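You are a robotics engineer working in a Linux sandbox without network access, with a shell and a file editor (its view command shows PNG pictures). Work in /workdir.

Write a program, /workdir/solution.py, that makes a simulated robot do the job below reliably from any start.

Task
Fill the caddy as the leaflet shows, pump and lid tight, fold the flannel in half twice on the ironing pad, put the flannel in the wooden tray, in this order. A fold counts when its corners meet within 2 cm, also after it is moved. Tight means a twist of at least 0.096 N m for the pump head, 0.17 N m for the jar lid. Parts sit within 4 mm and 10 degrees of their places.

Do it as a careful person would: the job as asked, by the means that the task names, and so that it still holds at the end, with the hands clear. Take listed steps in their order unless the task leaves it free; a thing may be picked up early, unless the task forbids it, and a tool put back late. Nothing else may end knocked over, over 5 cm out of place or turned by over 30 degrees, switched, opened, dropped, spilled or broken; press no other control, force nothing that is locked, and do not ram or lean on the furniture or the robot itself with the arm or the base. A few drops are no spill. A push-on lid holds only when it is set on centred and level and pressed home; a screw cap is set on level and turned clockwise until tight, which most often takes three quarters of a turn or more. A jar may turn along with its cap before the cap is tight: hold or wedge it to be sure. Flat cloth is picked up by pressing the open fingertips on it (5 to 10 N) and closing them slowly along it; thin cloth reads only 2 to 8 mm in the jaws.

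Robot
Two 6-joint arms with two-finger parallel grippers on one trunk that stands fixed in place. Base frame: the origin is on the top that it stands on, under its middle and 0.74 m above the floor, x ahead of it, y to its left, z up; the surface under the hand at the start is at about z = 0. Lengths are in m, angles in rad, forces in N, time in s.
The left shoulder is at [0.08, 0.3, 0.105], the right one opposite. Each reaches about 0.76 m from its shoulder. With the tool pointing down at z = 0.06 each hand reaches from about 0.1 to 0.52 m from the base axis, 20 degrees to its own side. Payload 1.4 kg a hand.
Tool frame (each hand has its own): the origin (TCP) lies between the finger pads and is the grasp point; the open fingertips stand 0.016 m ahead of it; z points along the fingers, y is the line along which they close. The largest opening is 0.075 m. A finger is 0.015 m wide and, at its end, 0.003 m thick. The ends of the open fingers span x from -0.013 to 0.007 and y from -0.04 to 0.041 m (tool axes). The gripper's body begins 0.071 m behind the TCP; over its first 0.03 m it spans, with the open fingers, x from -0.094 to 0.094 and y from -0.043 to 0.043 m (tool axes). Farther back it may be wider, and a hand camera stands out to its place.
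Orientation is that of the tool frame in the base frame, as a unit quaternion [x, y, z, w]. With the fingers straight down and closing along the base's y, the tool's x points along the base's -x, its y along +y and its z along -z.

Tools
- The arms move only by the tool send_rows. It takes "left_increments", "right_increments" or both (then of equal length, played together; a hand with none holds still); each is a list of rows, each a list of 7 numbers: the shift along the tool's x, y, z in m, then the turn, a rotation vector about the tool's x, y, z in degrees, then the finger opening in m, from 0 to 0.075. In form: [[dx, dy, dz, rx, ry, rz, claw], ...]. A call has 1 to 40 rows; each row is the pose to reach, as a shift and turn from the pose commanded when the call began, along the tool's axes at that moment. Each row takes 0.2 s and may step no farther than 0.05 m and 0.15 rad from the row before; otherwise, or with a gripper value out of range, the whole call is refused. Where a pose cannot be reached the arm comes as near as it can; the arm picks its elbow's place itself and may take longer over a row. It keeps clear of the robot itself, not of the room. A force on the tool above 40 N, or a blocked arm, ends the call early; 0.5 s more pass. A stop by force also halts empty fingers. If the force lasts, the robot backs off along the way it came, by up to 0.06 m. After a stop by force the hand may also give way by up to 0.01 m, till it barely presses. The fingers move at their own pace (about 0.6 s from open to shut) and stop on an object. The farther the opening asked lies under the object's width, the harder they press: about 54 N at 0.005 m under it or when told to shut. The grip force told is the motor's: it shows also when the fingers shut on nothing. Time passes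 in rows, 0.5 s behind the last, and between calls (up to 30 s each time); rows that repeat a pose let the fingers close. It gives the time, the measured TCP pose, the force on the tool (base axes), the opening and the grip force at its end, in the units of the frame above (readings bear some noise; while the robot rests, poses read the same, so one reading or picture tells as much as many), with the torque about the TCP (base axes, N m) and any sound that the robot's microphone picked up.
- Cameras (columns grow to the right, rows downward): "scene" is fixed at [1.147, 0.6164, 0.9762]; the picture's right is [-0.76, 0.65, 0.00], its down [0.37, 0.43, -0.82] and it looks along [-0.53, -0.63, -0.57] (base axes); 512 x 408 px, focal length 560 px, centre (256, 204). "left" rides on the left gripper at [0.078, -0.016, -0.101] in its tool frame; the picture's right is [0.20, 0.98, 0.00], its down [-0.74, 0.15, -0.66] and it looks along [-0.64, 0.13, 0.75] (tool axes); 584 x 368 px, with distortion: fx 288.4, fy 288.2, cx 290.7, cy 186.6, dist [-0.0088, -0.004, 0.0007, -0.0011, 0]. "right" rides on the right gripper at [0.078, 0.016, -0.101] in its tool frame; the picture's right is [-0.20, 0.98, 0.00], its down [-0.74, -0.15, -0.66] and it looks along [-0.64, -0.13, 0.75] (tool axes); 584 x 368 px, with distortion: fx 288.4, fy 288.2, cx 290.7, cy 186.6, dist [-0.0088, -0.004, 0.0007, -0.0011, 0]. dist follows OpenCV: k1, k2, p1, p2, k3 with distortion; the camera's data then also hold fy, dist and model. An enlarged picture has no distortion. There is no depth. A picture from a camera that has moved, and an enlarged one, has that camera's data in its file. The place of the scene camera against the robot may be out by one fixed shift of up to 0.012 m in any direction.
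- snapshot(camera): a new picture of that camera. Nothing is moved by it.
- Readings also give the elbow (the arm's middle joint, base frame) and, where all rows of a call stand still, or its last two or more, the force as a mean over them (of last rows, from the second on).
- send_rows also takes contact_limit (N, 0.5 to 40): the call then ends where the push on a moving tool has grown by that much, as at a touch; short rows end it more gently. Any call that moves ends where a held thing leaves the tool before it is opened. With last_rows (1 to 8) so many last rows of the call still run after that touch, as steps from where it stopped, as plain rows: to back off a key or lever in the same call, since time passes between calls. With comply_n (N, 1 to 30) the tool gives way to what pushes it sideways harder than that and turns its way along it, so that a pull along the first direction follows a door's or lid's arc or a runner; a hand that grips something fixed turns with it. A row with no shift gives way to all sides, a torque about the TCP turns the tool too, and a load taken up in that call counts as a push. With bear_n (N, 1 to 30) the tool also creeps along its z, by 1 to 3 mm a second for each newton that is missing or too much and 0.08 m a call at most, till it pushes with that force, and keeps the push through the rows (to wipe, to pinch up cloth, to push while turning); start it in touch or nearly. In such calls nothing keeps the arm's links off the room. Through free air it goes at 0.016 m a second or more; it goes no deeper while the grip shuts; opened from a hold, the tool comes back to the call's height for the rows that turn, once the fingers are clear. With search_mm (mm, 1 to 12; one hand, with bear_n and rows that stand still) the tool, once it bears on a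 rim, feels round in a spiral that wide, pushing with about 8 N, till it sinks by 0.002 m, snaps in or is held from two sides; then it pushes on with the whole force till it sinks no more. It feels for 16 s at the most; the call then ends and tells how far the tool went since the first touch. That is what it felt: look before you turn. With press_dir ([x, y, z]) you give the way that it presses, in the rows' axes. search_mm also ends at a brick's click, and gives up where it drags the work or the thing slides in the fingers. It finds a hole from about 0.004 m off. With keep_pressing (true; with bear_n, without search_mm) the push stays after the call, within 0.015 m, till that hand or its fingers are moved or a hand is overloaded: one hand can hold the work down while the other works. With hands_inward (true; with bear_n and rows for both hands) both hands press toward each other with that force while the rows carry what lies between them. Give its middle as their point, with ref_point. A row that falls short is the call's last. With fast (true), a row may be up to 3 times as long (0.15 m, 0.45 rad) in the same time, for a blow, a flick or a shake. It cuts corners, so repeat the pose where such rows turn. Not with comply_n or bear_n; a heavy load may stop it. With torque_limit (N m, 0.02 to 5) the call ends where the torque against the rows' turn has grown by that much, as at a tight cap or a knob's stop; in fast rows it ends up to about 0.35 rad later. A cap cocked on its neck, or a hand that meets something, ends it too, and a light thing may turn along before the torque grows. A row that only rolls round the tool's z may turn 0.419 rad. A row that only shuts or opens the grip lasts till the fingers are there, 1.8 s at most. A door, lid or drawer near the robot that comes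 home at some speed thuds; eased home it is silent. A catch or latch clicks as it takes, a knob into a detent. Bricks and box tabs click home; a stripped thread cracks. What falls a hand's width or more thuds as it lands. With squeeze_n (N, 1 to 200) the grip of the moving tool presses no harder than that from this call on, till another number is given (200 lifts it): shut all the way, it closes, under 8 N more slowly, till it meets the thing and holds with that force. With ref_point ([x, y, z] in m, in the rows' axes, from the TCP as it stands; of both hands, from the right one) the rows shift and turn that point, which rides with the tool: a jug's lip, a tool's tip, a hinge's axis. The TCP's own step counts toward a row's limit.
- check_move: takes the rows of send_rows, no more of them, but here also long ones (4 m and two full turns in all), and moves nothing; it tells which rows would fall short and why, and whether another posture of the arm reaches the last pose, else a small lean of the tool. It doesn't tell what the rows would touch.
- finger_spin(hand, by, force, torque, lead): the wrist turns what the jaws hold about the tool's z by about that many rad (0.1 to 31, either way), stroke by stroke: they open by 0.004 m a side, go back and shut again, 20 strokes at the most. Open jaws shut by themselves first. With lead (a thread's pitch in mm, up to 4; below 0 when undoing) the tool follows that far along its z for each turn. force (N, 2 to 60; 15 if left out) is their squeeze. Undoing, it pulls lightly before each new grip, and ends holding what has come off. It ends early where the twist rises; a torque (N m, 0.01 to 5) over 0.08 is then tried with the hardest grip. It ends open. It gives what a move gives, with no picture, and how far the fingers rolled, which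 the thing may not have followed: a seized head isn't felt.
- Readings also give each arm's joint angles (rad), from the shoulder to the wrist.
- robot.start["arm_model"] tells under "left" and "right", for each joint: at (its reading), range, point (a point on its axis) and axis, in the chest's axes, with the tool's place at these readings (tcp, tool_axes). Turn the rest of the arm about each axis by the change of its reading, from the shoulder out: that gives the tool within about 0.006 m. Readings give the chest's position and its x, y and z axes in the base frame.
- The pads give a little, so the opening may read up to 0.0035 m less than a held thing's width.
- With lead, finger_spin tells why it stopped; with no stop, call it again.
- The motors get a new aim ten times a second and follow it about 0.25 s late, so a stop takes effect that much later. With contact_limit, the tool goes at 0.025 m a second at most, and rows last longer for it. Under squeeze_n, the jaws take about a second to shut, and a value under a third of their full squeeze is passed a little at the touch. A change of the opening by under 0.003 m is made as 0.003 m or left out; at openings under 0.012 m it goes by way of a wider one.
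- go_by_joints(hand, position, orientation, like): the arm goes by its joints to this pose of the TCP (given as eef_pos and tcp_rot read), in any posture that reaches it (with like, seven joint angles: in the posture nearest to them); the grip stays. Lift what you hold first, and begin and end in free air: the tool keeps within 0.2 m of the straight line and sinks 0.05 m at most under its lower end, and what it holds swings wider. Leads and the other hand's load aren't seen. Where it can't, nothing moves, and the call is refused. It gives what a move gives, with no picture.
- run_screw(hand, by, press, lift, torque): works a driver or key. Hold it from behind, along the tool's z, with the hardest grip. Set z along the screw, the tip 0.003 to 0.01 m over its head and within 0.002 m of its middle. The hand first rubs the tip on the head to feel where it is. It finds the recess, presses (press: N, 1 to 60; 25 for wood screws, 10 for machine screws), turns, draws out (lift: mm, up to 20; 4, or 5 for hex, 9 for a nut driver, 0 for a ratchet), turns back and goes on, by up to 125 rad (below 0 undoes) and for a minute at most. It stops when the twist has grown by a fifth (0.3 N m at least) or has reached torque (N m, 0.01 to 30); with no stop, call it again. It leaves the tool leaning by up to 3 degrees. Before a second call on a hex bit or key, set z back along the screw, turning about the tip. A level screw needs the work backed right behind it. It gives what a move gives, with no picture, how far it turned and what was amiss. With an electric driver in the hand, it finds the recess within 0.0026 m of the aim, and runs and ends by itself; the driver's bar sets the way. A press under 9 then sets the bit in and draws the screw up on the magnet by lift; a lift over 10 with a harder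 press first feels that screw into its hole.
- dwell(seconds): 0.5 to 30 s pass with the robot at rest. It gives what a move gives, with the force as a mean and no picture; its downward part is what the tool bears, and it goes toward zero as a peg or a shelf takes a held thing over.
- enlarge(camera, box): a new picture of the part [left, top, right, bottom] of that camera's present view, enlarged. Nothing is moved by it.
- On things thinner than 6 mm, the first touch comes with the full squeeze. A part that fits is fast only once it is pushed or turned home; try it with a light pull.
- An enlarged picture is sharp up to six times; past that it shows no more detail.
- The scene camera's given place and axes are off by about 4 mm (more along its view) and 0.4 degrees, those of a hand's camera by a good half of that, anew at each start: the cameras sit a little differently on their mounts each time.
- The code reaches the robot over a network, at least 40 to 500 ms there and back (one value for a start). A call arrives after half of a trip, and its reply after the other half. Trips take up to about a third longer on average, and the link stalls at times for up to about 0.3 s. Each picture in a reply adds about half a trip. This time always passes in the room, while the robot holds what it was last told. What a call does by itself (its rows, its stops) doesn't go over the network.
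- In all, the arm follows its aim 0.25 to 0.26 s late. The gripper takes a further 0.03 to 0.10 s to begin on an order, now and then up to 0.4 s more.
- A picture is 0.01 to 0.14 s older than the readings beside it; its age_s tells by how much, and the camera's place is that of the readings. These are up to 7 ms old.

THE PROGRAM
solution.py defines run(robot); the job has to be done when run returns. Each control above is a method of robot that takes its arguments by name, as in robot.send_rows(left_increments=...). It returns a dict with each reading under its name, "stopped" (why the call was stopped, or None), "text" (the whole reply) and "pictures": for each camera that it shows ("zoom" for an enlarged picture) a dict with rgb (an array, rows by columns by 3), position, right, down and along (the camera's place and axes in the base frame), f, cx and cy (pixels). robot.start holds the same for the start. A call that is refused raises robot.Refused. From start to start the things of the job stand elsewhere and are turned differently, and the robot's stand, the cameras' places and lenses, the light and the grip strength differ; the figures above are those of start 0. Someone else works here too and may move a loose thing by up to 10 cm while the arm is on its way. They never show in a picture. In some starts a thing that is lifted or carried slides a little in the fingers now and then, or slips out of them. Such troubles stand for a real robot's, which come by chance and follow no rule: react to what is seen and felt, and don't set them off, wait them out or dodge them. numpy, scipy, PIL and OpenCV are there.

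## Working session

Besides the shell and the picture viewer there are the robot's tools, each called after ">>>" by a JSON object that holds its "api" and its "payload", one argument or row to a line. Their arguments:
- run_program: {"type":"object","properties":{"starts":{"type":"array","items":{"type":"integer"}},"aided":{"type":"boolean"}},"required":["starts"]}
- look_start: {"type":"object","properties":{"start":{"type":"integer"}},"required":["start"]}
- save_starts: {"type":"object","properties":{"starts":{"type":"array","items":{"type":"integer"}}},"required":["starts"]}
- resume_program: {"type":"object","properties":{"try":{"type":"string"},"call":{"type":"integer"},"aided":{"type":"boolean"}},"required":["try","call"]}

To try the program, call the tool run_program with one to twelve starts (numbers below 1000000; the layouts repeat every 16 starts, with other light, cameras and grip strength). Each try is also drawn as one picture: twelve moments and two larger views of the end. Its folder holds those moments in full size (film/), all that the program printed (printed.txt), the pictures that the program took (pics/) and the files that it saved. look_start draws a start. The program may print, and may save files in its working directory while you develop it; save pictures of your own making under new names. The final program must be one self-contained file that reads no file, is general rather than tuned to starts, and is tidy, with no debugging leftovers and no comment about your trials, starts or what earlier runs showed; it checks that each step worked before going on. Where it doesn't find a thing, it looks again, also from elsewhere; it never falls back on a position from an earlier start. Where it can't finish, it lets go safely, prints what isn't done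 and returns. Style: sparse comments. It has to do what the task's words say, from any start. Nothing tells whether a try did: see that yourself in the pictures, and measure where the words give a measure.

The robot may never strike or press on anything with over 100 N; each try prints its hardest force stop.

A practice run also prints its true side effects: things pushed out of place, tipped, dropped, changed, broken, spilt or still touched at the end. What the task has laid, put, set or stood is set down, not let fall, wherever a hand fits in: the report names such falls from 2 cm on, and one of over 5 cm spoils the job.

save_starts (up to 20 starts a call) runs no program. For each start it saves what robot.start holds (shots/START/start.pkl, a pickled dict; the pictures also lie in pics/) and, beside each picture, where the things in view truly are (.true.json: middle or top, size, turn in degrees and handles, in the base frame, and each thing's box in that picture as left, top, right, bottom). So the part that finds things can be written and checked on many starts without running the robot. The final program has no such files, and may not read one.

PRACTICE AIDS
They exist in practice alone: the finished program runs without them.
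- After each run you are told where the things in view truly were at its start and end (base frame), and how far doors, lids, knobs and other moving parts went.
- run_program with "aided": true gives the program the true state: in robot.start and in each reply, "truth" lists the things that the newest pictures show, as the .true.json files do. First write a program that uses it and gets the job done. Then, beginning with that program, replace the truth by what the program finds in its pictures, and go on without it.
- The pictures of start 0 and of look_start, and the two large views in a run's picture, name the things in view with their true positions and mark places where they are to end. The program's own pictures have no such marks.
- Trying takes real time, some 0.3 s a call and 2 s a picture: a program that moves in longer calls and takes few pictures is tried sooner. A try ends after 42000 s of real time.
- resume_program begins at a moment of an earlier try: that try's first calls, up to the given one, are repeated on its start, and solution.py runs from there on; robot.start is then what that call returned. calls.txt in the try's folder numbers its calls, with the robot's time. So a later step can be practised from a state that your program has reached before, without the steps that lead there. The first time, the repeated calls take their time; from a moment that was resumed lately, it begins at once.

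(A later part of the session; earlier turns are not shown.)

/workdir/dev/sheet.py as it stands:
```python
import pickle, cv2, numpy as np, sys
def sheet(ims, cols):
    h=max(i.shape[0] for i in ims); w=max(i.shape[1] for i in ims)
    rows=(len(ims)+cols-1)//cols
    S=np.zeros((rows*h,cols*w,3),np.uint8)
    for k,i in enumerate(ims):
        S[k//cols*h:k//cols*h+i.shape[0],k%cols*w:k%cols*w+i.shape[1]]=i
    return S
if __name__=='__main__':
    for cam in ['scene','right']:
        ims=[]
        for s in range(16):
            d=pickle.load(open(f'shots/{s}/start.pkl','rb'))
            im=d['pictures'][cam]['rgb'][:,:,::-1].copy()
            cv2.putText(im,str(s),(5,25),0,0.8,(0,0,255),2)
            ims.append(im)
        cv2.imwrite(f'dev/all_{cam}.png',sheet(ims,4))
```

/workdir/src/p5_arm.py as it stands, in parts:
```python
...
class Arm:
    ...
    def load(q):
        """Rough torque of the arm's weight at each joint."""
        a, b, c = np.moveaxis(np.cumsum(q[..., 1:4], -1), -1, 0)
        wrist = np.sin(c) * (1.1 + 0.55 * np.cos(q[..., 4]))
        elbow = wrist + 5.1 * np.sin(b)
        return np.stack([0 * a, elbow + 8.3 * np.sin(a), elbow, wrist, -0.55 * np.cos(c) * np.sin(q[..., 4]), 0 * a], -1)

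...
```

```bash
cd /workdir && cat src/p5_arm.py dev/lib.py dev/devutil.py dev/t1.py dev/sub.py dev/sh.py
```

```text
# ---------------------------------------------------------------- the arms

FINGER_SKIN = np.vstack([skin(piece, step) for piece, step in zip(FINGER, (4, 8, 16))])
FINGER_SLACK = np.interp(FINGER_SKIN[:, 2], (-0.06, 0), (3 * MM, 0))
LINK_SKINS = [(joint, skin(piece, 28)) for joint, piece in LINKS[2:]]


class Arm:
    """Kinematics with the learnt errors of the readings, and moves given as true tool poses."""

    AXES = (Z, Y, Y, Y, X, Z)

    def __init__(self, robot, name, world):
        self.robot, self.name, self.world, self.lens = robot, name, world, name + ' lens'
        self.claw, self.gripping, self.T = 0.075, False, None
        self.measure(robot.start['arm_model'][name], np.array(robot.start['chest position']))
        side = 1 if name == 'right' else -1
        self.body = [np.array(piece) * MM for piece in hand_pieces(side)]
        self.body_skin = np.vstack([skin(piece, 14) for piece in hand_pieces(side)])
        world.arms[name] = self
        world.set(name + ' base', turn(Y, -1.2 * DEG), spread((8, 6, 5), (0.4, 0.3, 0.4)))
        world.set(name + ' offsets', np.zeros(6), np.diag((np.array([0.8, 0.8, 1.8, 2.5, 2.5, 2.8]) * DEG) ** 2))
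        world.set(name + ' sag', np.array([0, 0.07, 0, 0.5, 0.08, 0]) * DEG,
                  np.diag((np.array([0.01, 0.03, 0.1, 0.2, 0.15, 0.01]) * DEG) ** 2))
        world.set(name + ' play', np.eye(4), spread(0.6, 0.12))
        self.take(robot.start)
        self.mount = inv(self.reading) @ lens_pose(robot.start['pictures'][name])
        world.set(self.lens, self.mount, spread((2, 2, 3), 0.2), name)

    def measure(self, model, chest):
        used = [0, 1, 3, 4, 5, 6]
        point, axis = np.array(model['point'])[used] + chest, np.array(model['axis'])[used]
        tool = frame(Rotation.from_matrix(np.array(model['tool_axes']).T), np.array(model['tcp']) + chest)
        self.foot = np.r_[point[0, :2], point[1, 2]]
        self.lengths = (norm(point[1] - self.foot), norm(point[2] - point[1]), norm(point[3] - point[2]),
                        norm(np.cross(point[4] - point[3], axis[4])))
        self.wrist = carry(inv(tool), point[3:4])[0] * [1, 0, 1] + self.lengths[3] * Z
        self.wrist = carry(inv(tool), point[4:5] + axis[4] * ((point[3] - point[4]) @ axis[4]))[0] * [1, 0, 1]
        q = self.solve(tool)
        sign = np.sign([F[:3, :3] @ a @ b for F, a, b in zip(self.frames(q), self.AXES, axis)])
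        reach = np.array(model['range'])[used] - np.array(model['at'])[used, None]
        self.limits = np.sort(q[:, None] + sign[:, None] * reach)
        self.limits[2, 0] = 0.12

    def frames(self, q):
        out, upper, fore, link = self.lengths
        steps = self.foot, out * X, upper * Z, fore * Z, link * Z, 0 * Z
        T, frames = np.eye(4), []
        for step, axis, angle in zip(steps, self.AXES, np.moveaxis(q, -1, 0)):
            T = T @ shift(step) @ turn(axis, angle)
            frames.append(T)
        return frames + [T @ shift(-self.wrist)]

    def solve(self, T):
        out, upper, fore, link = self.lengths
        W = place_of(T @ shift(self.wrist)) - self.foot
        bearing = np.arctan2(W[..., 1], W[..., 0])
        R = turn(Z, -bearing) @ T
        lean = np.arctan2(R[..., 0, 2], R[..., 2, 2]) % (2 * np.pi)
        r = np.hypot(W[..., 0], W[..., 1]) - out - link * np.sin(lean)
        h = W[..., 2] - link * np.cos(lean)
        elbow = np.arccos(np.clip((r * r + h * h - upper ** 2 - fore ** 2) / (2 * upper * fore), -1, 1))
        shoulder = np.arctan2(r, h) - np.arctan2(fore * np.sin(elbow), upper + fore * np.cos(elbow))
        return np.stack([bearing, shoulder, elbow, lean - shoulder - elbow, -np.arcsin(np.clip(R[..., 1, 2], -1, 1)),
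                         np.arctan2(R[..., 1, 0], R[..., 1, 1])], -1)

    @staticmethod
    def load(q):
        """Rough torque of the arm's weight at each joint."""
        a, b, c = np.moveaxis(np.cumsum(q[..., 1:4], -1), -1, 0)
        wrist = np.sin(c) * (1.1 + 0.55 * np.cos(q[..., 4]))
        elbow = wrist + 5.1 * np.sin(b)
        return np.stack([0 * a, elbow + 8.3 * np.sin(a), elbow, wrist, -0.55 * np.cos(c) * np.sin(q[..., 4]), 0 * a], -1)

    def bend(self, q):
        return self.world.value[self.name + ' offsets'] + self.world.value[self.name + ' sag'] * self.load(q)

    def true_frames(self, q):
        return [self.world.value[self.name + ' base'] @ F for F in self.frames(q + self.bend(q))]

    def locate(self):
        value, slot = self.world.value, self.world.slot
        frames = self.true_frames(self.q)
        T = frames[-1] @ value[self.name + ' play']
        screws = np.array([adjoint(F)[:, 3:] @ axis for F, axis in zip(frames, self.AXES)]).T
        J = np.zeros((6, len(self.world.cov)))
        for part, block in (('base', adjoint(value[self.name + ' base'])), ('offsets', screws),
                            ('sag', screws * self.load(self.q)), ('play', adjoint(T))):
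            J[:, slot[self.name + ' ' + part]] = block
        return T, J

    @property
    def pose(self):
        return self.locate()[0]

    def joints(self, T):
        """The joint readings that put the tool truly at T, and how far they keep from their limits."""
        value = self.world.value
        true = self.solve(inv(value[self.name + ' base']) @ T @ inv(value[self.name + ' play']))
        q = true - self.bend(true - self.bend(true))
        room = np.minimum(q - self.limits[:, 0], self.limits[:, 1] - q).min(-1)
        return q, np.minimum(room, true[..., 2] - self.limits[2, 0])

    @staticmethod
    def fingers(T, width):
        return [T @ np.diag([1, side, 1, 1]) @ shift(width / 2 * Y) for side in (1, -1)]

    def pieces(self, own=False):
        T = self.pose
        pieces = [carry(F, np.array(piece) * MM) for F in self.fingers(T, self.width) for piece in FINGER]
        if own:
            return pieces + [carry(T, self.body[0])]
        frames = self.true_frames(self.q)
        return pieces + [carry(T, piece) for piece in self.body] + [carry(frames[j], piece * MM) for j, piece in LINKS]

    def take(self, reply):
        self.reply = reply
        self.width = reply[self.name + '_gripper_width']
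        self.force = np.array(reply[self.name + '_wrist_force'])
        self.read(frame(Rotation.from_quat(reply[self.name + '_tcp_rot']), reply[self.name + '_eef_pos']))

    def read(self, reading):
        self.reading, q = reading, self.solve(reading)
        if hasattr(self, 'q'):
            moved = np.minimum(abs(q - self.q).max() / 0.3, 1)
            self.world.loosen(self.name + ' play', moved * spread(0.5, 0.1))
        self.q = q

    def rows(self, path):
        steps = between(self.reading, self.frames(self.joints(path)[0])[-1])
        return np.c_[steps[:, :3], steps[:, 3:] / DEG, np.full(len(steps), self.claw)].tolist()

    def follow(self, path, **options):
        """Sends the poses as rows; tells whether all of them ran."""
        for first in range(0, len(path), 40):
            rows = self.rows(np.array(path[first:first + 40]))
            reply = self.robot.send_rows(**{self.name + '_increments': rows}, **options)
            self.take(reply)
            if reply['stopped']:
                return False
        return True


def glide(A, B, step=0.035, angle=0.11):
    """Poses on the straight way from A to B, easing in and out."""
    twist = between(A, B)
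    need = max(norm(twist[:3]) / step, norm(twist[3:]) / angle)
    n = int(np.ceil(need)) + (2 if need > 1 else need == 0)
    pace = np.minimum(np.minimum(np.arange(1, n + 1), np.arange(n, 0, -1)) / 2.5, 1)
    return A @ small(np.outer(np.cumsum(pace) / pace.sum(), twist))


import glob,pickle,json,time,sys,os
exec(''.join(open(f).read() for f in sorted(glob.glob('/workdir/src/p*.py'))))
exec(open('/workdir/dev/devutil.py').read())
import pickle,time
np.set_printoptions(precision=4,suppress=True,linewidth=200)
NAMES={'dispenser bottle':'bottle','hand cream jar':'jar','tealight holder':'holder','red tealight':'tealight','amber glass shade':'shade','soap dish':'dish','slatted soap rest':'rest','honey soap':'soap','jar lid':'lid','bamboo caddy':'caddy','pump block':'block','ironing pad':'pad','wooden tray':'tray','caddy leaflet':'leaflet'}
def truth_poses(things):
    P={}
    for t in things:
        n=NAMES.get(t['name'])
        if n:
            c=t.get('centre',t.get('top'));P[n]=shift([c[0],c[1],0])@turn(Z,np.radians(t['yaw']-(90 if n in('caddy','leaflet') else 0)))
        if n=='block': P['pump']=shift([c[0],c[1],0.054])@turn(Z,np.radians(t['yaw']-90))
    return P
def draw(w,view,sc=1.5,mask=True):
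    im=cv2.resize(view.rgb[:,:,::-1],None,fx=sc,fy=sc,interpolation=cv2.INTER_CUBIC)
    im=(255*(im/255.)**0.8).astype(np.uint8)
    if mask:
        cs=cv2.findContours(view.mask.astype(np.uint8),cv2.RETR_LIST,cv2.CHAIN_APPROX_NONE)[0]
        cv2.drawContours(im,[((c+0.5)*sc).astype(np.int32) for c in cs],-1,(255,255,0),1)
    if not hasattr(view,'seen'): view.seen=w.in_sight(view)
    for name,shape,index,T,J in w.models(view):
        uv=view.project(carry(T,shape.outline(place_of(inv(T)@view.T),index)))
        m=getattr(view,'match',{}).get(name);m=np.ones(len(uv)) if m is None or len(m)!=len(uv) else m
        for u,k in zip(uv,m): cv2.circle(im,tuple((((u+0.5)*sc-0.5)*8).round().astype(int)),7,(0,255,0) if k>0.5 else (255,0,255),-1,cv2.LINE_AA,3)
    return im
def sheet(ims,cols):
    h=max(i.shape[0] for i in ims);w=max(i.shape[1] for i in ims);rows=-(-len(ims)//cols)
    S=np.zeros((rows*h,cols*w,3),np.uint8)
    for k,i in enumerate(ims): S[k//cols*h:k//cols*h+i.shape[0],k%cols*w:k%cols*w+i.shape[1]]=i
    return S
class Fake:
    def __init__(s,start): s.start=start
exec(open('/workdir/dev/lib.py').read())
ims=[]
for f in sorted(glob.glob('runs/007_*/data.pkl')):
    D=pickle.load(open(f,'rb'));st=int(f.split('start')[1].split('/')[0]);s=D['start'];t0=time.time()
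    w=Map();w.set('scene',lens_pose(s['pictures']['scene']),spread(8,0.4))
    R=Arm(Fake(s),'right',w);L=Arm(Fake(s),'left',w)
    P=truth_poses(json.load(open(f'shots/{st%16}/pics/000_scene.true.json'))['things'])
    vs=[View(s['pictures']['scene'],'scene')]+[View(D[k],'scene') for k in ('parts','pad','tray')]
    for v in vs: w.aim(v)
    out=[]
    v=View(s['pictures']['right'],'right lens')
    for n in 'caddy pad tray leaflet bottle lid dish rest holder tealight jar soap block shade'.split():
        if n not in P: continue
        if n in('caddy','tray'): T,m=w.search_table(n,vs[:1],shift([.25,-.3,0]),0.65)
        elif n=='pad': T,m=w.search_table(n,vs[:1],P[n],0.06)
        elif n=='leaflet': T,m=w.search_table(n,vs[:1],w['caddy']@shift([-.2,0,0]),0.16,.4)
        else: T,m=w.search_table(n,vs[1:2],w['caddy']@shift([.1,0,0]),.35)
        if n=='caddy': T,m=w.search(n,vs[1:2],T@turn(Z,np.pi*(np.arange(200)%2))@small(RANDOM.normal(size=(200,6))*[.003,.003,0,0,0,.01]),(.004,.004,0,0,0,.02))
        w.set(n,T,ON_TABLE);e=norm(place_of(T)-place_of(P[n]))*1000;a=wrap(yaw_of(T)-yaw_of(P[n]),SHAPES[n].period or 1e-9)/DEG
        out.append(f'{n} {m:.2f}'+(f' !{e:.0f},{a:.0f}' if e>32 or abs(a)>8 else ''))
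        if n=='caddy':
            w.fit(vs[:2]);w.fit([v]+vs[1:2],w.align(v));out.append('[%.2f %.2f]'%(v.match['caddy'].mean(),v.match['fingers'].mean()))
    w.put('pump',w['block']@shift(.054*Z),spread(.7,(.3,.3,6)),'block');w.fit(vs+[v])
    T,m=w.search('pump',[vs[1],v],w['pump']@turn(Z,np.arange(0,6.28,.02)),(0,0,0,0,0,.1),np.flatnonzero(abs(abs(SHAPES['pump'].radii)-.0032)<1e-6));w.put('pump',T,spread(1,(.3,.3,6)),'block')
    out.append('pump %.2f %.0f'%(m,wrap(yaw_of(T)-yaw_of(P['pump']))/DEG))
    w.fit(vs+[v]);ims.append(draw(w,v,1))
    print(st,round(time.time()-t0,1),' '.join(out))
cv2.imwrite('dev/v.png',sheet(ims,3))
def sub(p,*pairs):
    s=open(p).read()
    for a,b in pairs:
        assert s.count(a)==1,(s.count(a),a);s=s.replace(a,b)
    open(p,'w').write(s)
def cut(p,a,b,new):
    s=open(p).read();i=s.index(a);j=s.index(b,i+1) if b else len(s)
    open(p,'w').write(s[:i]+new+s[j:])
import sys,glob,cv2,os
sys.path.insert(0,'dev')
from sheet import sheet
cols=int(sys.argv[1]); sc=float(sys.argv[2]); fs=sys.argv[3:]
ims=[]
for f in fs:
    im=cv2.imread(f); im=cv2.resize(im,None,fx=sc,fy=sc,interpolation=cv2.INTER_CUBIC if sc>1 else cv2.INTER_AREA)
    cv2.putText(im,os.path.basename(f)[:-4],(3,14),0,0.5,(0,0,255),1);ims.append(im)
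cv2.imwrite('dev/v.png',sheet(ims,cols))
```

View /workdir/start0/pics/000_scene.png

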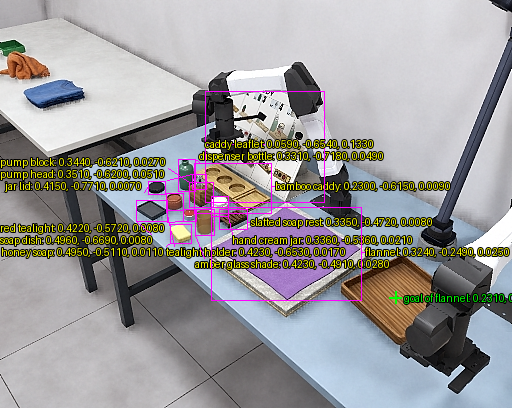

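```bash
cd /workdir && cat solution.py && ls runs/007_start16 runs/007_start16/pics && cat runs/007_start16/calls.txt && cat shots/0/pics/000_scene.true.json | python -c "
import json,sys
for t in json.load(sys.stdin)['things']: print(t)"
```

```text
import numpy as np, cv2, pickle
from scipy.spatial.transform import Rotation as Rot
np.set_printoptions(precision=4,suppress=True,linewidth=200)
IDX=[0,1,3,4,5,6]
def rotv(v): return Rot.from_rotvec(v).as_matrix()
def logr(R): return Rot.from_matrix(R).as_rotvec()
def pose(R,p):
    T=np.eye(4);T[:3,:3]=R;T[:3,3]=p;return T
inv=np.linalg.inv
def down(yaw=0,pitch=0,roll=0):
    return rotv([0,0,np.radians(yaw)])@rotv([0,-np.radians(pitch),0])@rotv([np.radians(roll),0,0])@np.diag([-1.,1,-1])
class Kin:
    def __init__(s,m,chest):
        s.at=np.array(m['at'])[IDX]; s.rng=np.array(m['range'])[IDX]
        s.pt=np.array(m['point'])[IDX]+chest; s.ax=np.array(m['axis'])[IDX]
        s.ax/=np.linalg.norm(s.ax,axis=1)[:,None]
        s.T0=pose(Rot.from_matrix(np.array(m['tool_axes']).T).as_matrix(),np.array(m['tcp'])+chest)
    def fk(s,q,full=False):
        T=np.eye(4); P=[];A=[]
        for i in range(6):
            P.append(T[:3,:3]@s.pt[i]+T[:3,3]);A.append(T[:3,:3]@s.ax[i])
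            R=rotv(s.ax[i]*(q[i]-s.at[i]))
            T=T@pose(R,s.pt[i]-R@s.pt[i])
        T=T@s.T0
        return (T,np.array(P),np.array(A)) if full else T
    def ik(s,G,q0,margin=0.03):
        q=np.array(q0,float)
        for _ in range(100):
            T,P,A=s.fk(q,True)
            e=np.r_[G[:3,3]-T[:3,3],0.2*logr(G[:3,:3]@T[:3,:3].T)]
            if np.linalg.norm(e)<2e-5: return q
            J=np.r_[np.cross(A,T[:3,3]-P).T,0.2*A.T]
            dq=np.linalg.solve(J.T@J+1e-5*np.eye(6),J.T@e)
            q=np.clip(q+dq*min(1,0.3/max(1e-9,abs(dq).max())),s.rng[:,0]+margin,s.rng[:,1]-margin)
        return None
class Arm:
    def __init__(s,robot,hand):
        s.robot=robot;s.hand=hand;s.kin=Kin(robot.start['arm_model'][hand],np.array(robot.start['chest position']))
        s.log=[]
        s.read(robot.start);s.cmd=s.T.copy();s.claw=0.075
    def read(s,r):
        h=s.hand;s.r=r
        s.T=pose(Rot.from_quat(r[h+'_tcp_rot']).as_matrix(),r[h+'_eef_pos']);s.q=np.array(r[h+'_joint angles'])[IDX]
        s.F=np.array(r[h+'_wrist_force']);s.M=np.array(r[h+'_torque']);s.w=r[h+'_gripper_width']
    def send(s,poses,claw=None,**kw):
        if claw is not None: s.claw=claw
        for i in range(0,len(poses),40):
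            rows=[]
            for G in poses[i:i+40]:
                D=inv(s.cmd)@G
                rows.append([float(x) for x in np.r_[D[:3,3],np.degrees(logr(D[:3,:3])),s.claw]])
            r=s.robot.send_rows(**{s.hand+'_increments':rows},**kw)
            s.cmd=poses[i:i+40][-1].copy();s.read(r)
            s.log.append(dict(cmd=s.cmd.copy(),r={k:v for k,v in r.items() if k!='pictures'}))
            if r['stopped'] or 'reach' in r['text']: print('!!',r['stopped'],[l for l in r['text'].split('\n') if 'reach' in l])
        return r
    def line(s,G,step=0.03,ang=0.12,**kw):
        A=s.cmd;v=logr(A[:3,:3].T@G[:3,:3])
        n=int(max(1,np.ceil(np.linalg.norm(G[:3,3]-A[:3,3])/step),np.ceil(np.linalg.norm(v)/ang)))
        return s.send([pose(A[:3,:3]@rotv(v*t),A[:3,3]+(G[:3,3]-A[:3,3])*t) for t in np.arange(1,n+1)/n],**kw)
    def joint(s,G,step=0.035,ang=0.12,**kw):
        q0=s.kin.ik(s.cmd,s.q,0.0); q1=s.kin.ik(G,s.q)
        if q1 is None: q1=s.kin.ik(G,[s.q[0],0.5,1.5,1.1,1.57,0])
        if q1 is None: print('no ik',G[:3,3]);return None
        for n in range(1,200):
            Ts=[s.kin.fk(q0+(q1-q0)*t) for t in np.arange(n+1)/n]
            D=[inv(a)@b for a,b in zip(Ts,Ts[1:])]
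            if max(max(np.linalg.norm(d[:3,3])/step,np.linalg.norm(logr(d[:3,:3]))/ang) for d in D)<1: break
        return s.send(Ts[1:],**kw)
    def err(s):
        return 'dp %s dr %s'%(((s.T[:3,3]-s.cmd[:3,3])*1000).round(1),np.degrees(logr(s.T[:3,:3]@s.cmd[:3,:3].T)).round(2))
def run(robot):
    D={}
    p=robot.start['pictures']['scene'];R=np.c_[p['right'],p['down'],p['along']]
    tr={t['name']:t for t in robot.start['truth']}
    def zoom(tag,c,h,z1):
        X=np.array([[c[0]+a*h[0],c[1]+b*h[1],z] for a in(-1,1) for b in(-1,1) for z in(0,z1)])
        C=(X-p['position'])@R;uv=C[:,:2]/C[:,2:]*p['f']+[p['cx'],p['cy']]
        lo=np.maximum(uv.min(0),0);hi=np.minimum(uv.max(0),[512,408])
        r=robot.enlarge(camera='scene',box=[float(x) for x in np.r_[lo,hi]]);D[tag]=r['pictures']['zoom'];D[tag]['box']=np.r_[lo,hi]
    c=np.array(tr['bamboo caddy']['centre'])
    zoom('parts',c+[0.12,0,0],(0.17,0.17),0.05)
    zoom('pad',tr['ironing pad']['top'],(0.18,0.18),0.02)
    zoom('tray',tr['wooden tray']['top'],(0.13,0.13),0.03)
    for w in (0.04,0.012):
        r=robot.send_rows(left_increments=[[0]*6+[w]]*3,right_increments=[[0]*6+[w]]*3)
        for h in('left','right'):
            D[h,w]=dict(pic=robot.snapshot(camera=h)['pictures'][h],r={k:v for k,v in r.items() if k!='pictures'})
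    D['start']=dict(robot.start)
    pickle.dump(D,open('data.pkl','wb'))
runs/007_start16:
calls.txt
film
film.png
pics
printed.txt
solution.py

runs/007_start16/pics:
000_left.json
000_left.png
000_right.json
000_right.png
000_scene.json
000_scene.png
001_zoom.json
001_zoom.png
002_zoom.json
002_zoom.png
1 0.1 s enlarge
2 0.6 s enlarge
{'name': 'dispenser bottle', 'centre': [0.331, -0.718, 0.049], 'size': [0.05, 0.05, 0.098], 'yaw': 115.0, 'tilt': 0, 'foot_top_z': [0.0, 0.098], 'box': [178, 159, 195, 191]}
{'name': 'hand cream jar', 'centre': [0.336, -0.536, 0.021], 'size': [0.05, 0.05, 0.042], 'yaw': 95.0, 'tilt': 0, 'foot_top_z': [0.0, 0.042], 'box': [211, 196, 228, 216]}
{'name': 'tealight holder', 'centre': [0.423, -0.653, 0.017], 'size': [0.05, 0.05, 0.033], 'yaw': 89.0, 'tilt': 0, 'foot_top_z': [0.0, 0.033], 'box': [166, 193, 183, 210]}
{'name': 'red tealight', 'centre': [0.422, -0.572, 0.008], 'size': [0.038, 0.038, 0.016], 'yaw': 62.0, 'tilt': 0, 'foot_top_z': [0.0, 0.016], 'box': [183, 209, 196, 221]}
{'name': 'amber glass shade', 'centre': [0.423, -0.491, 0.028], 'size': [0.051, 0.051, 0.055], 'yaw': 89.0, 'tilt': 0, 'foot_top_z': [0.0, 0.055], 'box': [195, 209, 214, 235]}
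{'name': 'soap dish', 'centre': [0.496, -0.669, 0.008], 'size': [0.055, 0.079, 0.016], 'yaw': -173.0, 'tilt': 0, 'foot_top_z': [0.0, 0.016], 'box': [136, 200, 167, 221]}
{'name': 'slatted soap rest', 'centre': [0.335, -0.472, 0.008], 'size': [0.045, 0.069, 0.016], 'yaw': 90.0, 'tilt': 0, 'foot_top_z': [0.0, 0.016], 'box': [219, 209, 247, 229]}
{'name': 'honey soap', 'centre': [0.495, -0.511, 0.011], 'size': [0.042, 0.065, 0.021], 'yaw': 171.0, 'tilt': 0, 'foot_top_z': [0.0, 0.021], 'box': [170, 224, 191, 243]}
{'name': 'pump head', 'centre': [0.351, -0.62, 0.051], 'size': [0.031, 0.044, 0.087], 'yaw': 95.0, 'tilt': 0, 'foot_top_z': [0.007, 0.094], 'box': [192, 174, 206, 189]}
{'name': 'jar lid', 'centre': [0.415, -0.771, 0.007], 'size': [0.052, 0.052, 0.014], 'yaw': 91.0, 'tilt': 0, 'foot_top_z': [0.0, 0.014], 'box': [148, 181, 165, 194]}
{'name': 'flannel', 'centre': [0.324, -0.249, 0.025], 'corners': [[0.48, -0.384, 0.026], [0.459, -0.103, 0.027], [0.176, -0.119, 0.025], [0.197, -0.4, 0.025]], 'top_z': 0.028, 'own_corners': [[0.48, -0.384, 0.026], [0.459, -0.103, 0.027], [0.176, -0.119, 0.025], [0.197, -0.4, 0.025]], 'lies_open': 1.0, 'box': [211, 207, 361, 300]}
{'name': 'ironing pad', 'top': [0.325, -0.25, 0.022], 'size': [0.326, 0.326], 'yaw': 92.0}
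{'name': 'wooden tray', 'top': [0.231, 0.061, 0.005], 'size': [0.198, 0.198], 'yaw': 82.0}
{'name': 'bamboo caddy', 'centre': [0.23, -0.615, 0.009], 'size': [0.276, 0.096, 0.018], 'yaw': 90.0, 'tilt': 0, 'foot_top_z': [0.0, 0.018], 'box': [194, 163, 271, 213]}
{'name': 'caddy leaflet', 'centre': [0.059, -0.654, 0.133], 'size': [0.42, 0.193, 0.265], 'yaw': 90.0, 'tilt': 0, 'foot_top_z': [0.0, 0.265], 'box': [205, 91, 324, 202]}
{'name': 'pump block', 'centre': [0.344, -0.621, 0.027], 'size': [0.052, 0.052, 0.054], 'yaw': 95.0, 'tilt': 0, 'foot_top_z': [0.0, 0.054], 'box': [189, 182, 213, 207]}
```

```bash
cd /workdir && python dev/sh.py 2 1.5 runs/007_start16/pics/001_zoom.png runs/007_start17/pics/001_zoom.png runs/007_start16/pics/000_right.png runs/007_start20/pics/001_zoom.png
```

```text
(no output)
```

View /workdir/dev/v.png

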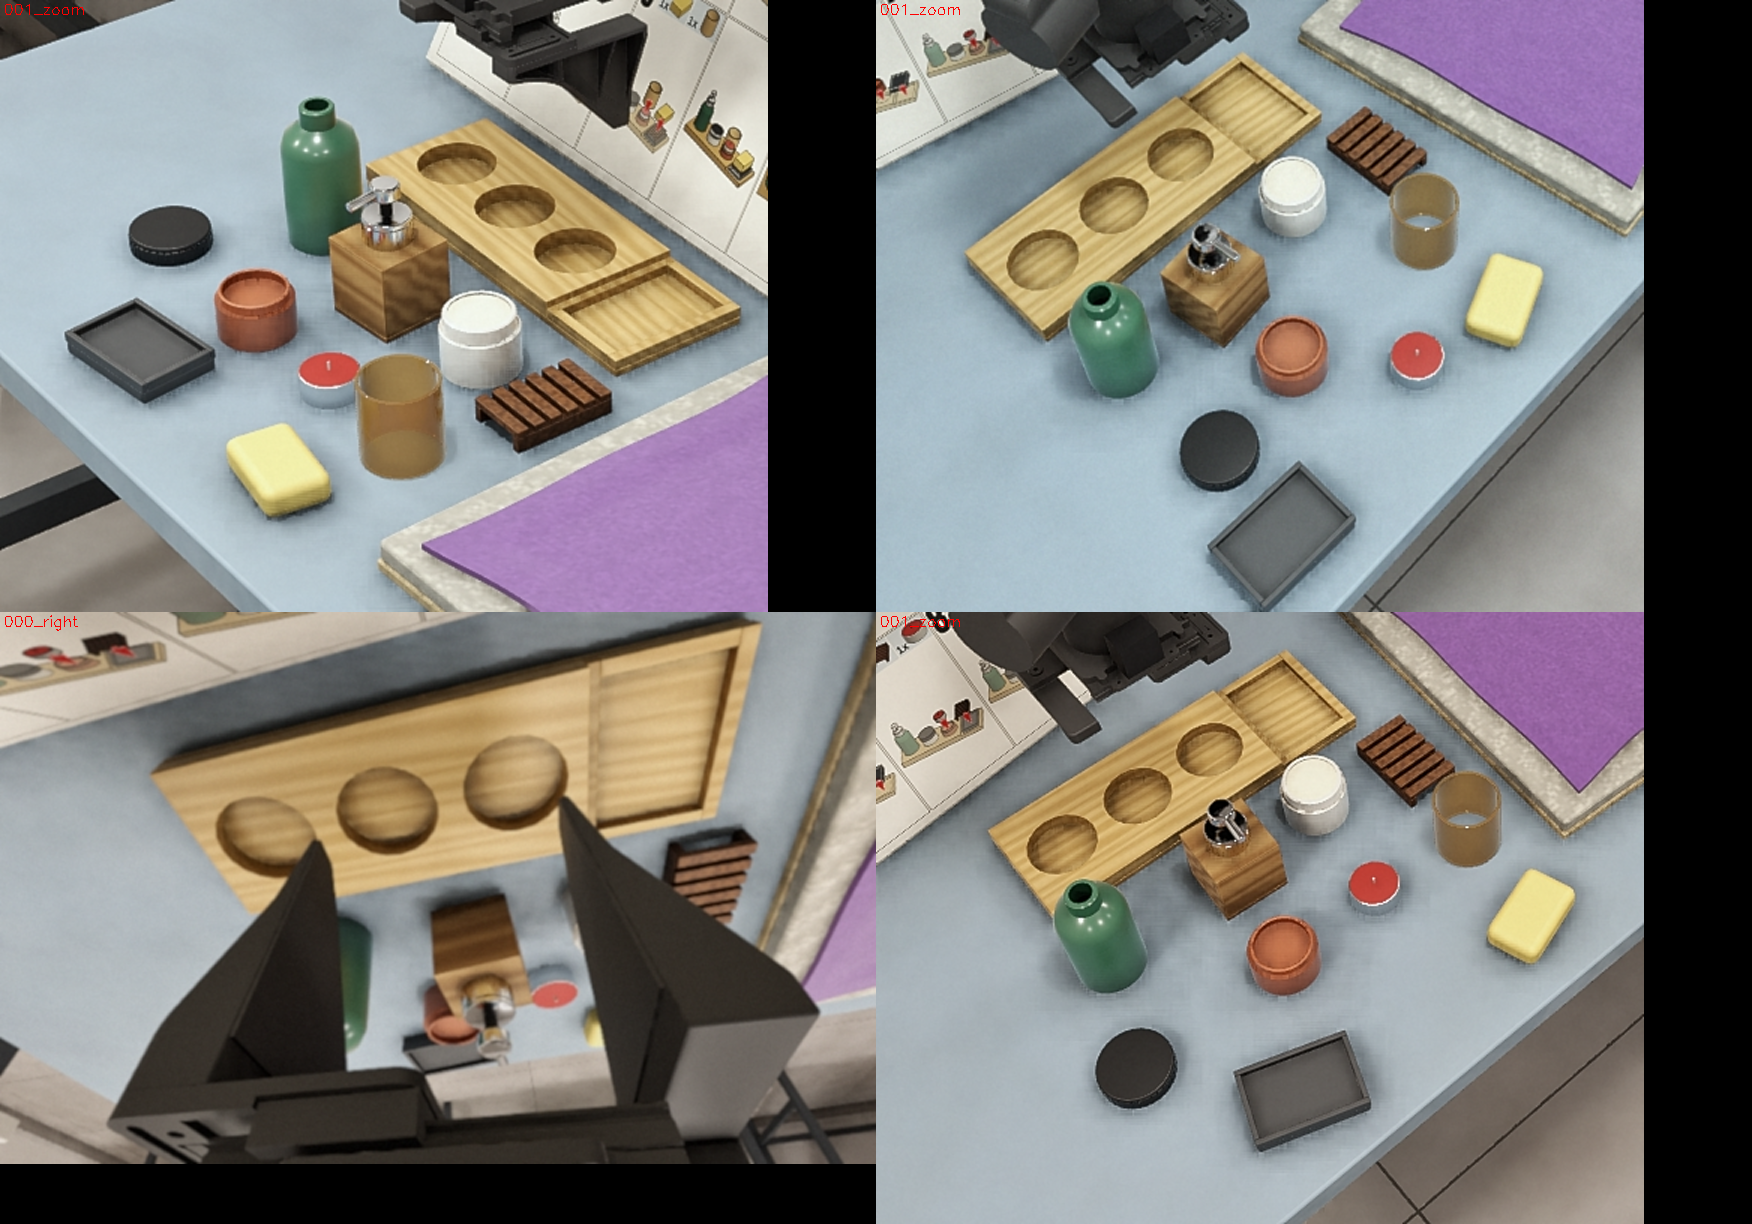

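```bash
cd /workdir && cat dev/e1.py dev/e2.py dev/e4.py; for r in 003_start3 004_start3 006_start2; do echo == $r; head -c 3500 runs/$r/printed.txt; done
```

```text
def run(robot):
    a=Arm(robot,'right')
    a.line(pose(down(0,0),[0.19,-0.62,0.15])); print(a.err())
    a.joint(pose(down(-30,20),[0.28,-0.55,0.22])); print(a.err())
    a.joint(pose(down(10,20),[0.42,-0.2,0.2])); print(a.err())
    for b in ([0,95,230,270],[5,105,115,193],[105,95,215,183],[15,170,125,258],[115,150,225,238],[110,210,230,306],[190,215,330,345]):
        r=robot.enlarge(camera='scene',box=b)
    print(r['text'], {k:(v.shape if k=='rgb' else v) for k,v in r['pictures']['zoom'].items()})
    print(r['truth'][:2] if 'truth' in r else None)
def proj(p,X):
    d=np.asarray(X)-p['position'];z=d@p['along']
    return np.array([p['cx']+p['f']*(d@p['right'])/z,p['cy']+p['f']*(d@p['down'])/z]),z
def run(robot):
    a=Arm(robot,'right');sc=robot.start['pictures']['scene']
    D=[]
    def zoom(X,w):
        (u,v),z=proj(sc,X);h=w/2*sc['f']/z
        r=robot.enlarge(camera='scene',box=[u-h,v-h*0.797,u+h,v+h*0.797]);D.append(dict(kind='scene',pic=r['pictures']['zoom'],T=a.T.copy(),q=a.q.copy(),w=a.w))
    a.line(pose(down(0,0),[0.19,-0.62,0.15]))
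    a.joint(pose(down(-30,20),[0.28,-0.55,0.22]))
    for yaw,pit,p in [(-60,10,[0.24,-0.62,0.15]),(-30,5,[0.25,-0.60,0.14]),(0,5,[0.27,-0.58,0.14]),(20,10,[0.28,-0.55,0.16]),(-90,10,[0.23,-0.6,0.15]),(-120,10,[0.22,-0.6,0.14]),(-60,25,[0.2,-0.55,0.25]),(-45,20,[0.3,-0.55,0.22]),
                      (-45,10,[0.3,-0.55,0.16]),(-45,25,[0.4,-0.65,0.16]),(-70,25,[0.33,-0.72,0.17]),(-20,20,[0.44,-0.52,0.16]),(-45,35,[0.44,-0.70,0.14]),(-45,35,[0.36,-0.62,0.3])]:
        G=pose(down(yaw,pit),p)
        if a.kin.ik(G,a.q) is None:
            az=np.arctan2(p[1]+0.3,p[0]-0.06)
            G=pose(rotv(np.radians(pit)*np.array([np.sin(az),-np.cos(az),0]))@down(yaw),p)
        if a.joint(G) is None: continue
        r=robot.snapshot(camera='right');a.read(r) if 'right_eef_pos' in r else None
        print(yaw,pit,p,a.err(),a.q,a.F)
        D.append(dict(kind='right',pic=r['pictures']['right'],T=a.T.copy(),q=a.q.copy(),w=a.w,cmd=a.cmd.copy()))
    print(r['text'],r.keys())
    for yaw in (-42,48,3):
        a.joint(pose(down(yaw,0),[0.33,-0.27,0.10]));print(a.err(),a.q)
        zoom(a.T[:3,3]+[-0.0,0,0.07],0.3)
    a.send([a.cmd]*4,claw=0.0)
    zoom(a.T[:3,3]+[-0.0,0,0.03],0.16)
    r=robot.snapshot(camera='right')
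    for X,w in [([0.23,-0.68,0.01],0.16),([0.23,-0.53,0.01],0.16),([0.345,-0.467,0.01],0.13),([0.336,-0.617,0.05],0.14)]: zoom(X,w)
    pickle.dump(D,open('data.pkl','wb'))
def run(robot):
    a=Arm(robot,'right')
    def tilt(yaw,pit,p):
        az=np.arctan2(p[1]+0.3,p[0]-0.06)
        return pose(rotv(np.radians(pit)*np.array([np.sin(az),-np.cos(az),0]))@down(yaw),p)
    p=a.T[:3,3].copy();p[2]=0.14;p[0]+=0.03
    a.line(pose(down(0,0),p))
    G=tilt(-60,20,[0.23,-0.68,0.15]);a.joint(G);G[2,3]=0.06;a.line(G)
    rng=np.random.default_rng(1)
    q0=a.kin.ik(G,a.q);D=[]
    def go(q,n=1,hold=0):
        qa=a.kin.ik(a.cmd,a.q,-1)
        a.send([a.kin.fk(qa+(q-qa)*t) for t in np.arange(1,n+1)/n]+[a.kin.fk(q)]*hold)
        D.append(dict(qc=q.copy(),q=a.kin.ik(a.T,a.q,-1),qr=a.q,n=n,hold=hold,F=a.F,M=a.M,T=a.T,t=a.r['time']))
    q=q0.copy()
    for i in range(150):
        s=rng.choice([0.001,0.003,0.008]);q=q+rng.normal(size=6)*s-0.05*(q-q0)
        go(q,int(rng.choice([1,3])),int(rng.choice([0,0,3])))
    for i in range(10): go(q)
    pickle.dump(D,open('data.pkl','wb'))
== 003_start3
dp [-0.2 -0.7 -0.3] dr [-0.    0.11 -0.23]
dp [-0.9 -1.1 -2.7] dr [ 0.65  0.63 -0.06]
dp [-2.5  0.2  1.8] dr [0.3  0.25 0.08]
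3.14 times; it has an f, cx and cy of its own {'position': array([ 0.953 , -1.0561,  0.602 ]), 'right': array([0.6714, 0.7411, 0.    ]), 'down': array([ 0.3692, -0.3345, -0.8671]), 'along': array([-0.6425,  0.5822, -0.4982]), 'f': 1410.7, 'cx': 243.4, 'cy': -34.5, 'age_s': 0.049, 'rgb': (408, 512, 3)}
[{'name': 'dispenser bottle', 'centre': [0.351, -0.719, 0.049], 'size': [0.05, 0.05, 0.098], 'yaw': 86.0, 'tilt': 0, 'foot_top_z': [0.0, 0.098]}, {'name': 'hand cream jar', 'centre': [0.326, -0.539, 0.021], 'size': [0.05, 0.05, 0.042], 'yaw': 94.0, 'tilt': 0, 'foot_top_z': [0.0, 0.042]}]
== 004_start3
-60 10 [0.24, -0.62, 0.15] dp [ 0.6  0.5 -0.6] dr [ 0.02 -0.06  0.29] [-1.056  0.389  1.244  1.332  1.566 -0.014] [-2.4  2.7 -2.1]
-30 5 [0.25, -0.6, 0.14] dp [-0.3 -1.7  2.6] dr [-0.58 -0.55 -0.2 ] [-0.974  0.408  1.246  1.396  1.531 -0.445] [-1.1  1.4 -1. ]
0 5 [0.27, -0.58, 0.14] dp [ 0.5 -1.1 -0.7] dr [ 0.13  0.41 -0.34] [-0.864  0.375  1.311  1.405  1.508 -0.857] [ 2.9 -4.6  2.3]
20 10 [0.28, -0.55, 0.16] dp [-0.6 -2.4 -0.3] dr [ 0.04 -0.   -0.58] [-0.815  0.253  1.381  1.435  1.412 -1.15 ] [ 1.8 -1.6  0.2]
-90 10 [0.23, -0.6, 0.15] dp [0.8 1.5 0.8] dr [ 0.1  -0.11  0.58] [-1.072  0.291  1.37   1.326  1.651  0.483] [-1.1  1.9 -1.2]
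-120 10 [0.22, -0.6, 0.14] dp [ 2.6 -1.7 -1.3] dr [ 0.27 -0.02  0.48] [-1.112  0.281  1.431  1.333  1.712  0.967] [ 1.1 -2.3  1. ]
-60 25 [0.2, -0.55, 0.25] dp [-0.4 -1.7 -0.4] dr [ 0.39  0.05 -0.34] [-1.066 -0.058  1.384  1.388  1.564 -0.01 ] [ 1.  -3.3  3.2]
-45 20 [0.3, -0.55, 0.22] dp [-2.7  2.3  1.3] dr [ 0.24  0.08 -0.1 ] [-0.81   0.194  1.218  1.384  1.562 -0.021] [-1.6  1.5 -2. ]
-45 10 [0.3, -0.55, 0.16] dp [-0.9 -0.1  3.3] dr [-0.03 -0.17  0.02] [-0.808  0.307  1.3    1.356  1.566 -0.021] [ 2.7 -3.2  3.5]
-45 25 [0.4, -0.65, 0.16] dp [-1.  -0.6  1.7] dr [0.11 0.07 0.07] [-0.803  0.709  0.724  1.274  1.562 -0.017] [ 4.3 -6.3  4.2]
-70 25 [0.33, -0.72, 0.17] dp [-1.3  0.1  0.2] dr [0.04 0.2  0.41] [-1.021  0.857  0.419  1.431  1.562  0.195] [-3.9  6.9 -3.1]
-20 20 [0.44, -0.52, 0.16] dp [ 0.2 -1.2 -0.9] dr [ 0.34  0.17 -0.29] [-0.534  0.557  0.969  1.279  1.506 -0.169] [ 7.4 -3.6  3.4]
-45 35 [0.44, -0.7, 0.14] dp [-0.2  3.2  1.5] dr [0.27 0.05 0.47] [-0.812  0.785  0.733  1.016  1.548 -0.028] [ 2.8 -3.9  1.5]
no ik [ 0.36 -0.62  0.3 ]
taken dict_keys(['stopped', 'text', 'taken', 'pictures'])
dp [2.4 1.1 0.1] dr [ 0.21 -0.08 -0.2 ] [0.003 0.127 1.789 1.223 1.567 0.74 ]
dp [ 0.2 -0.5  0.8] dr [ 0.1   0.05 -0.2 ] [ 0.202  0.133  1.778  1.229  1.569 -0.63 ]
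dp [-0.8  0.1  0.3] dr [ 0.35 -0.11  0.44] [0.101 0.164 1.744 1.23  1.566 0.042]
== 006_start2
```

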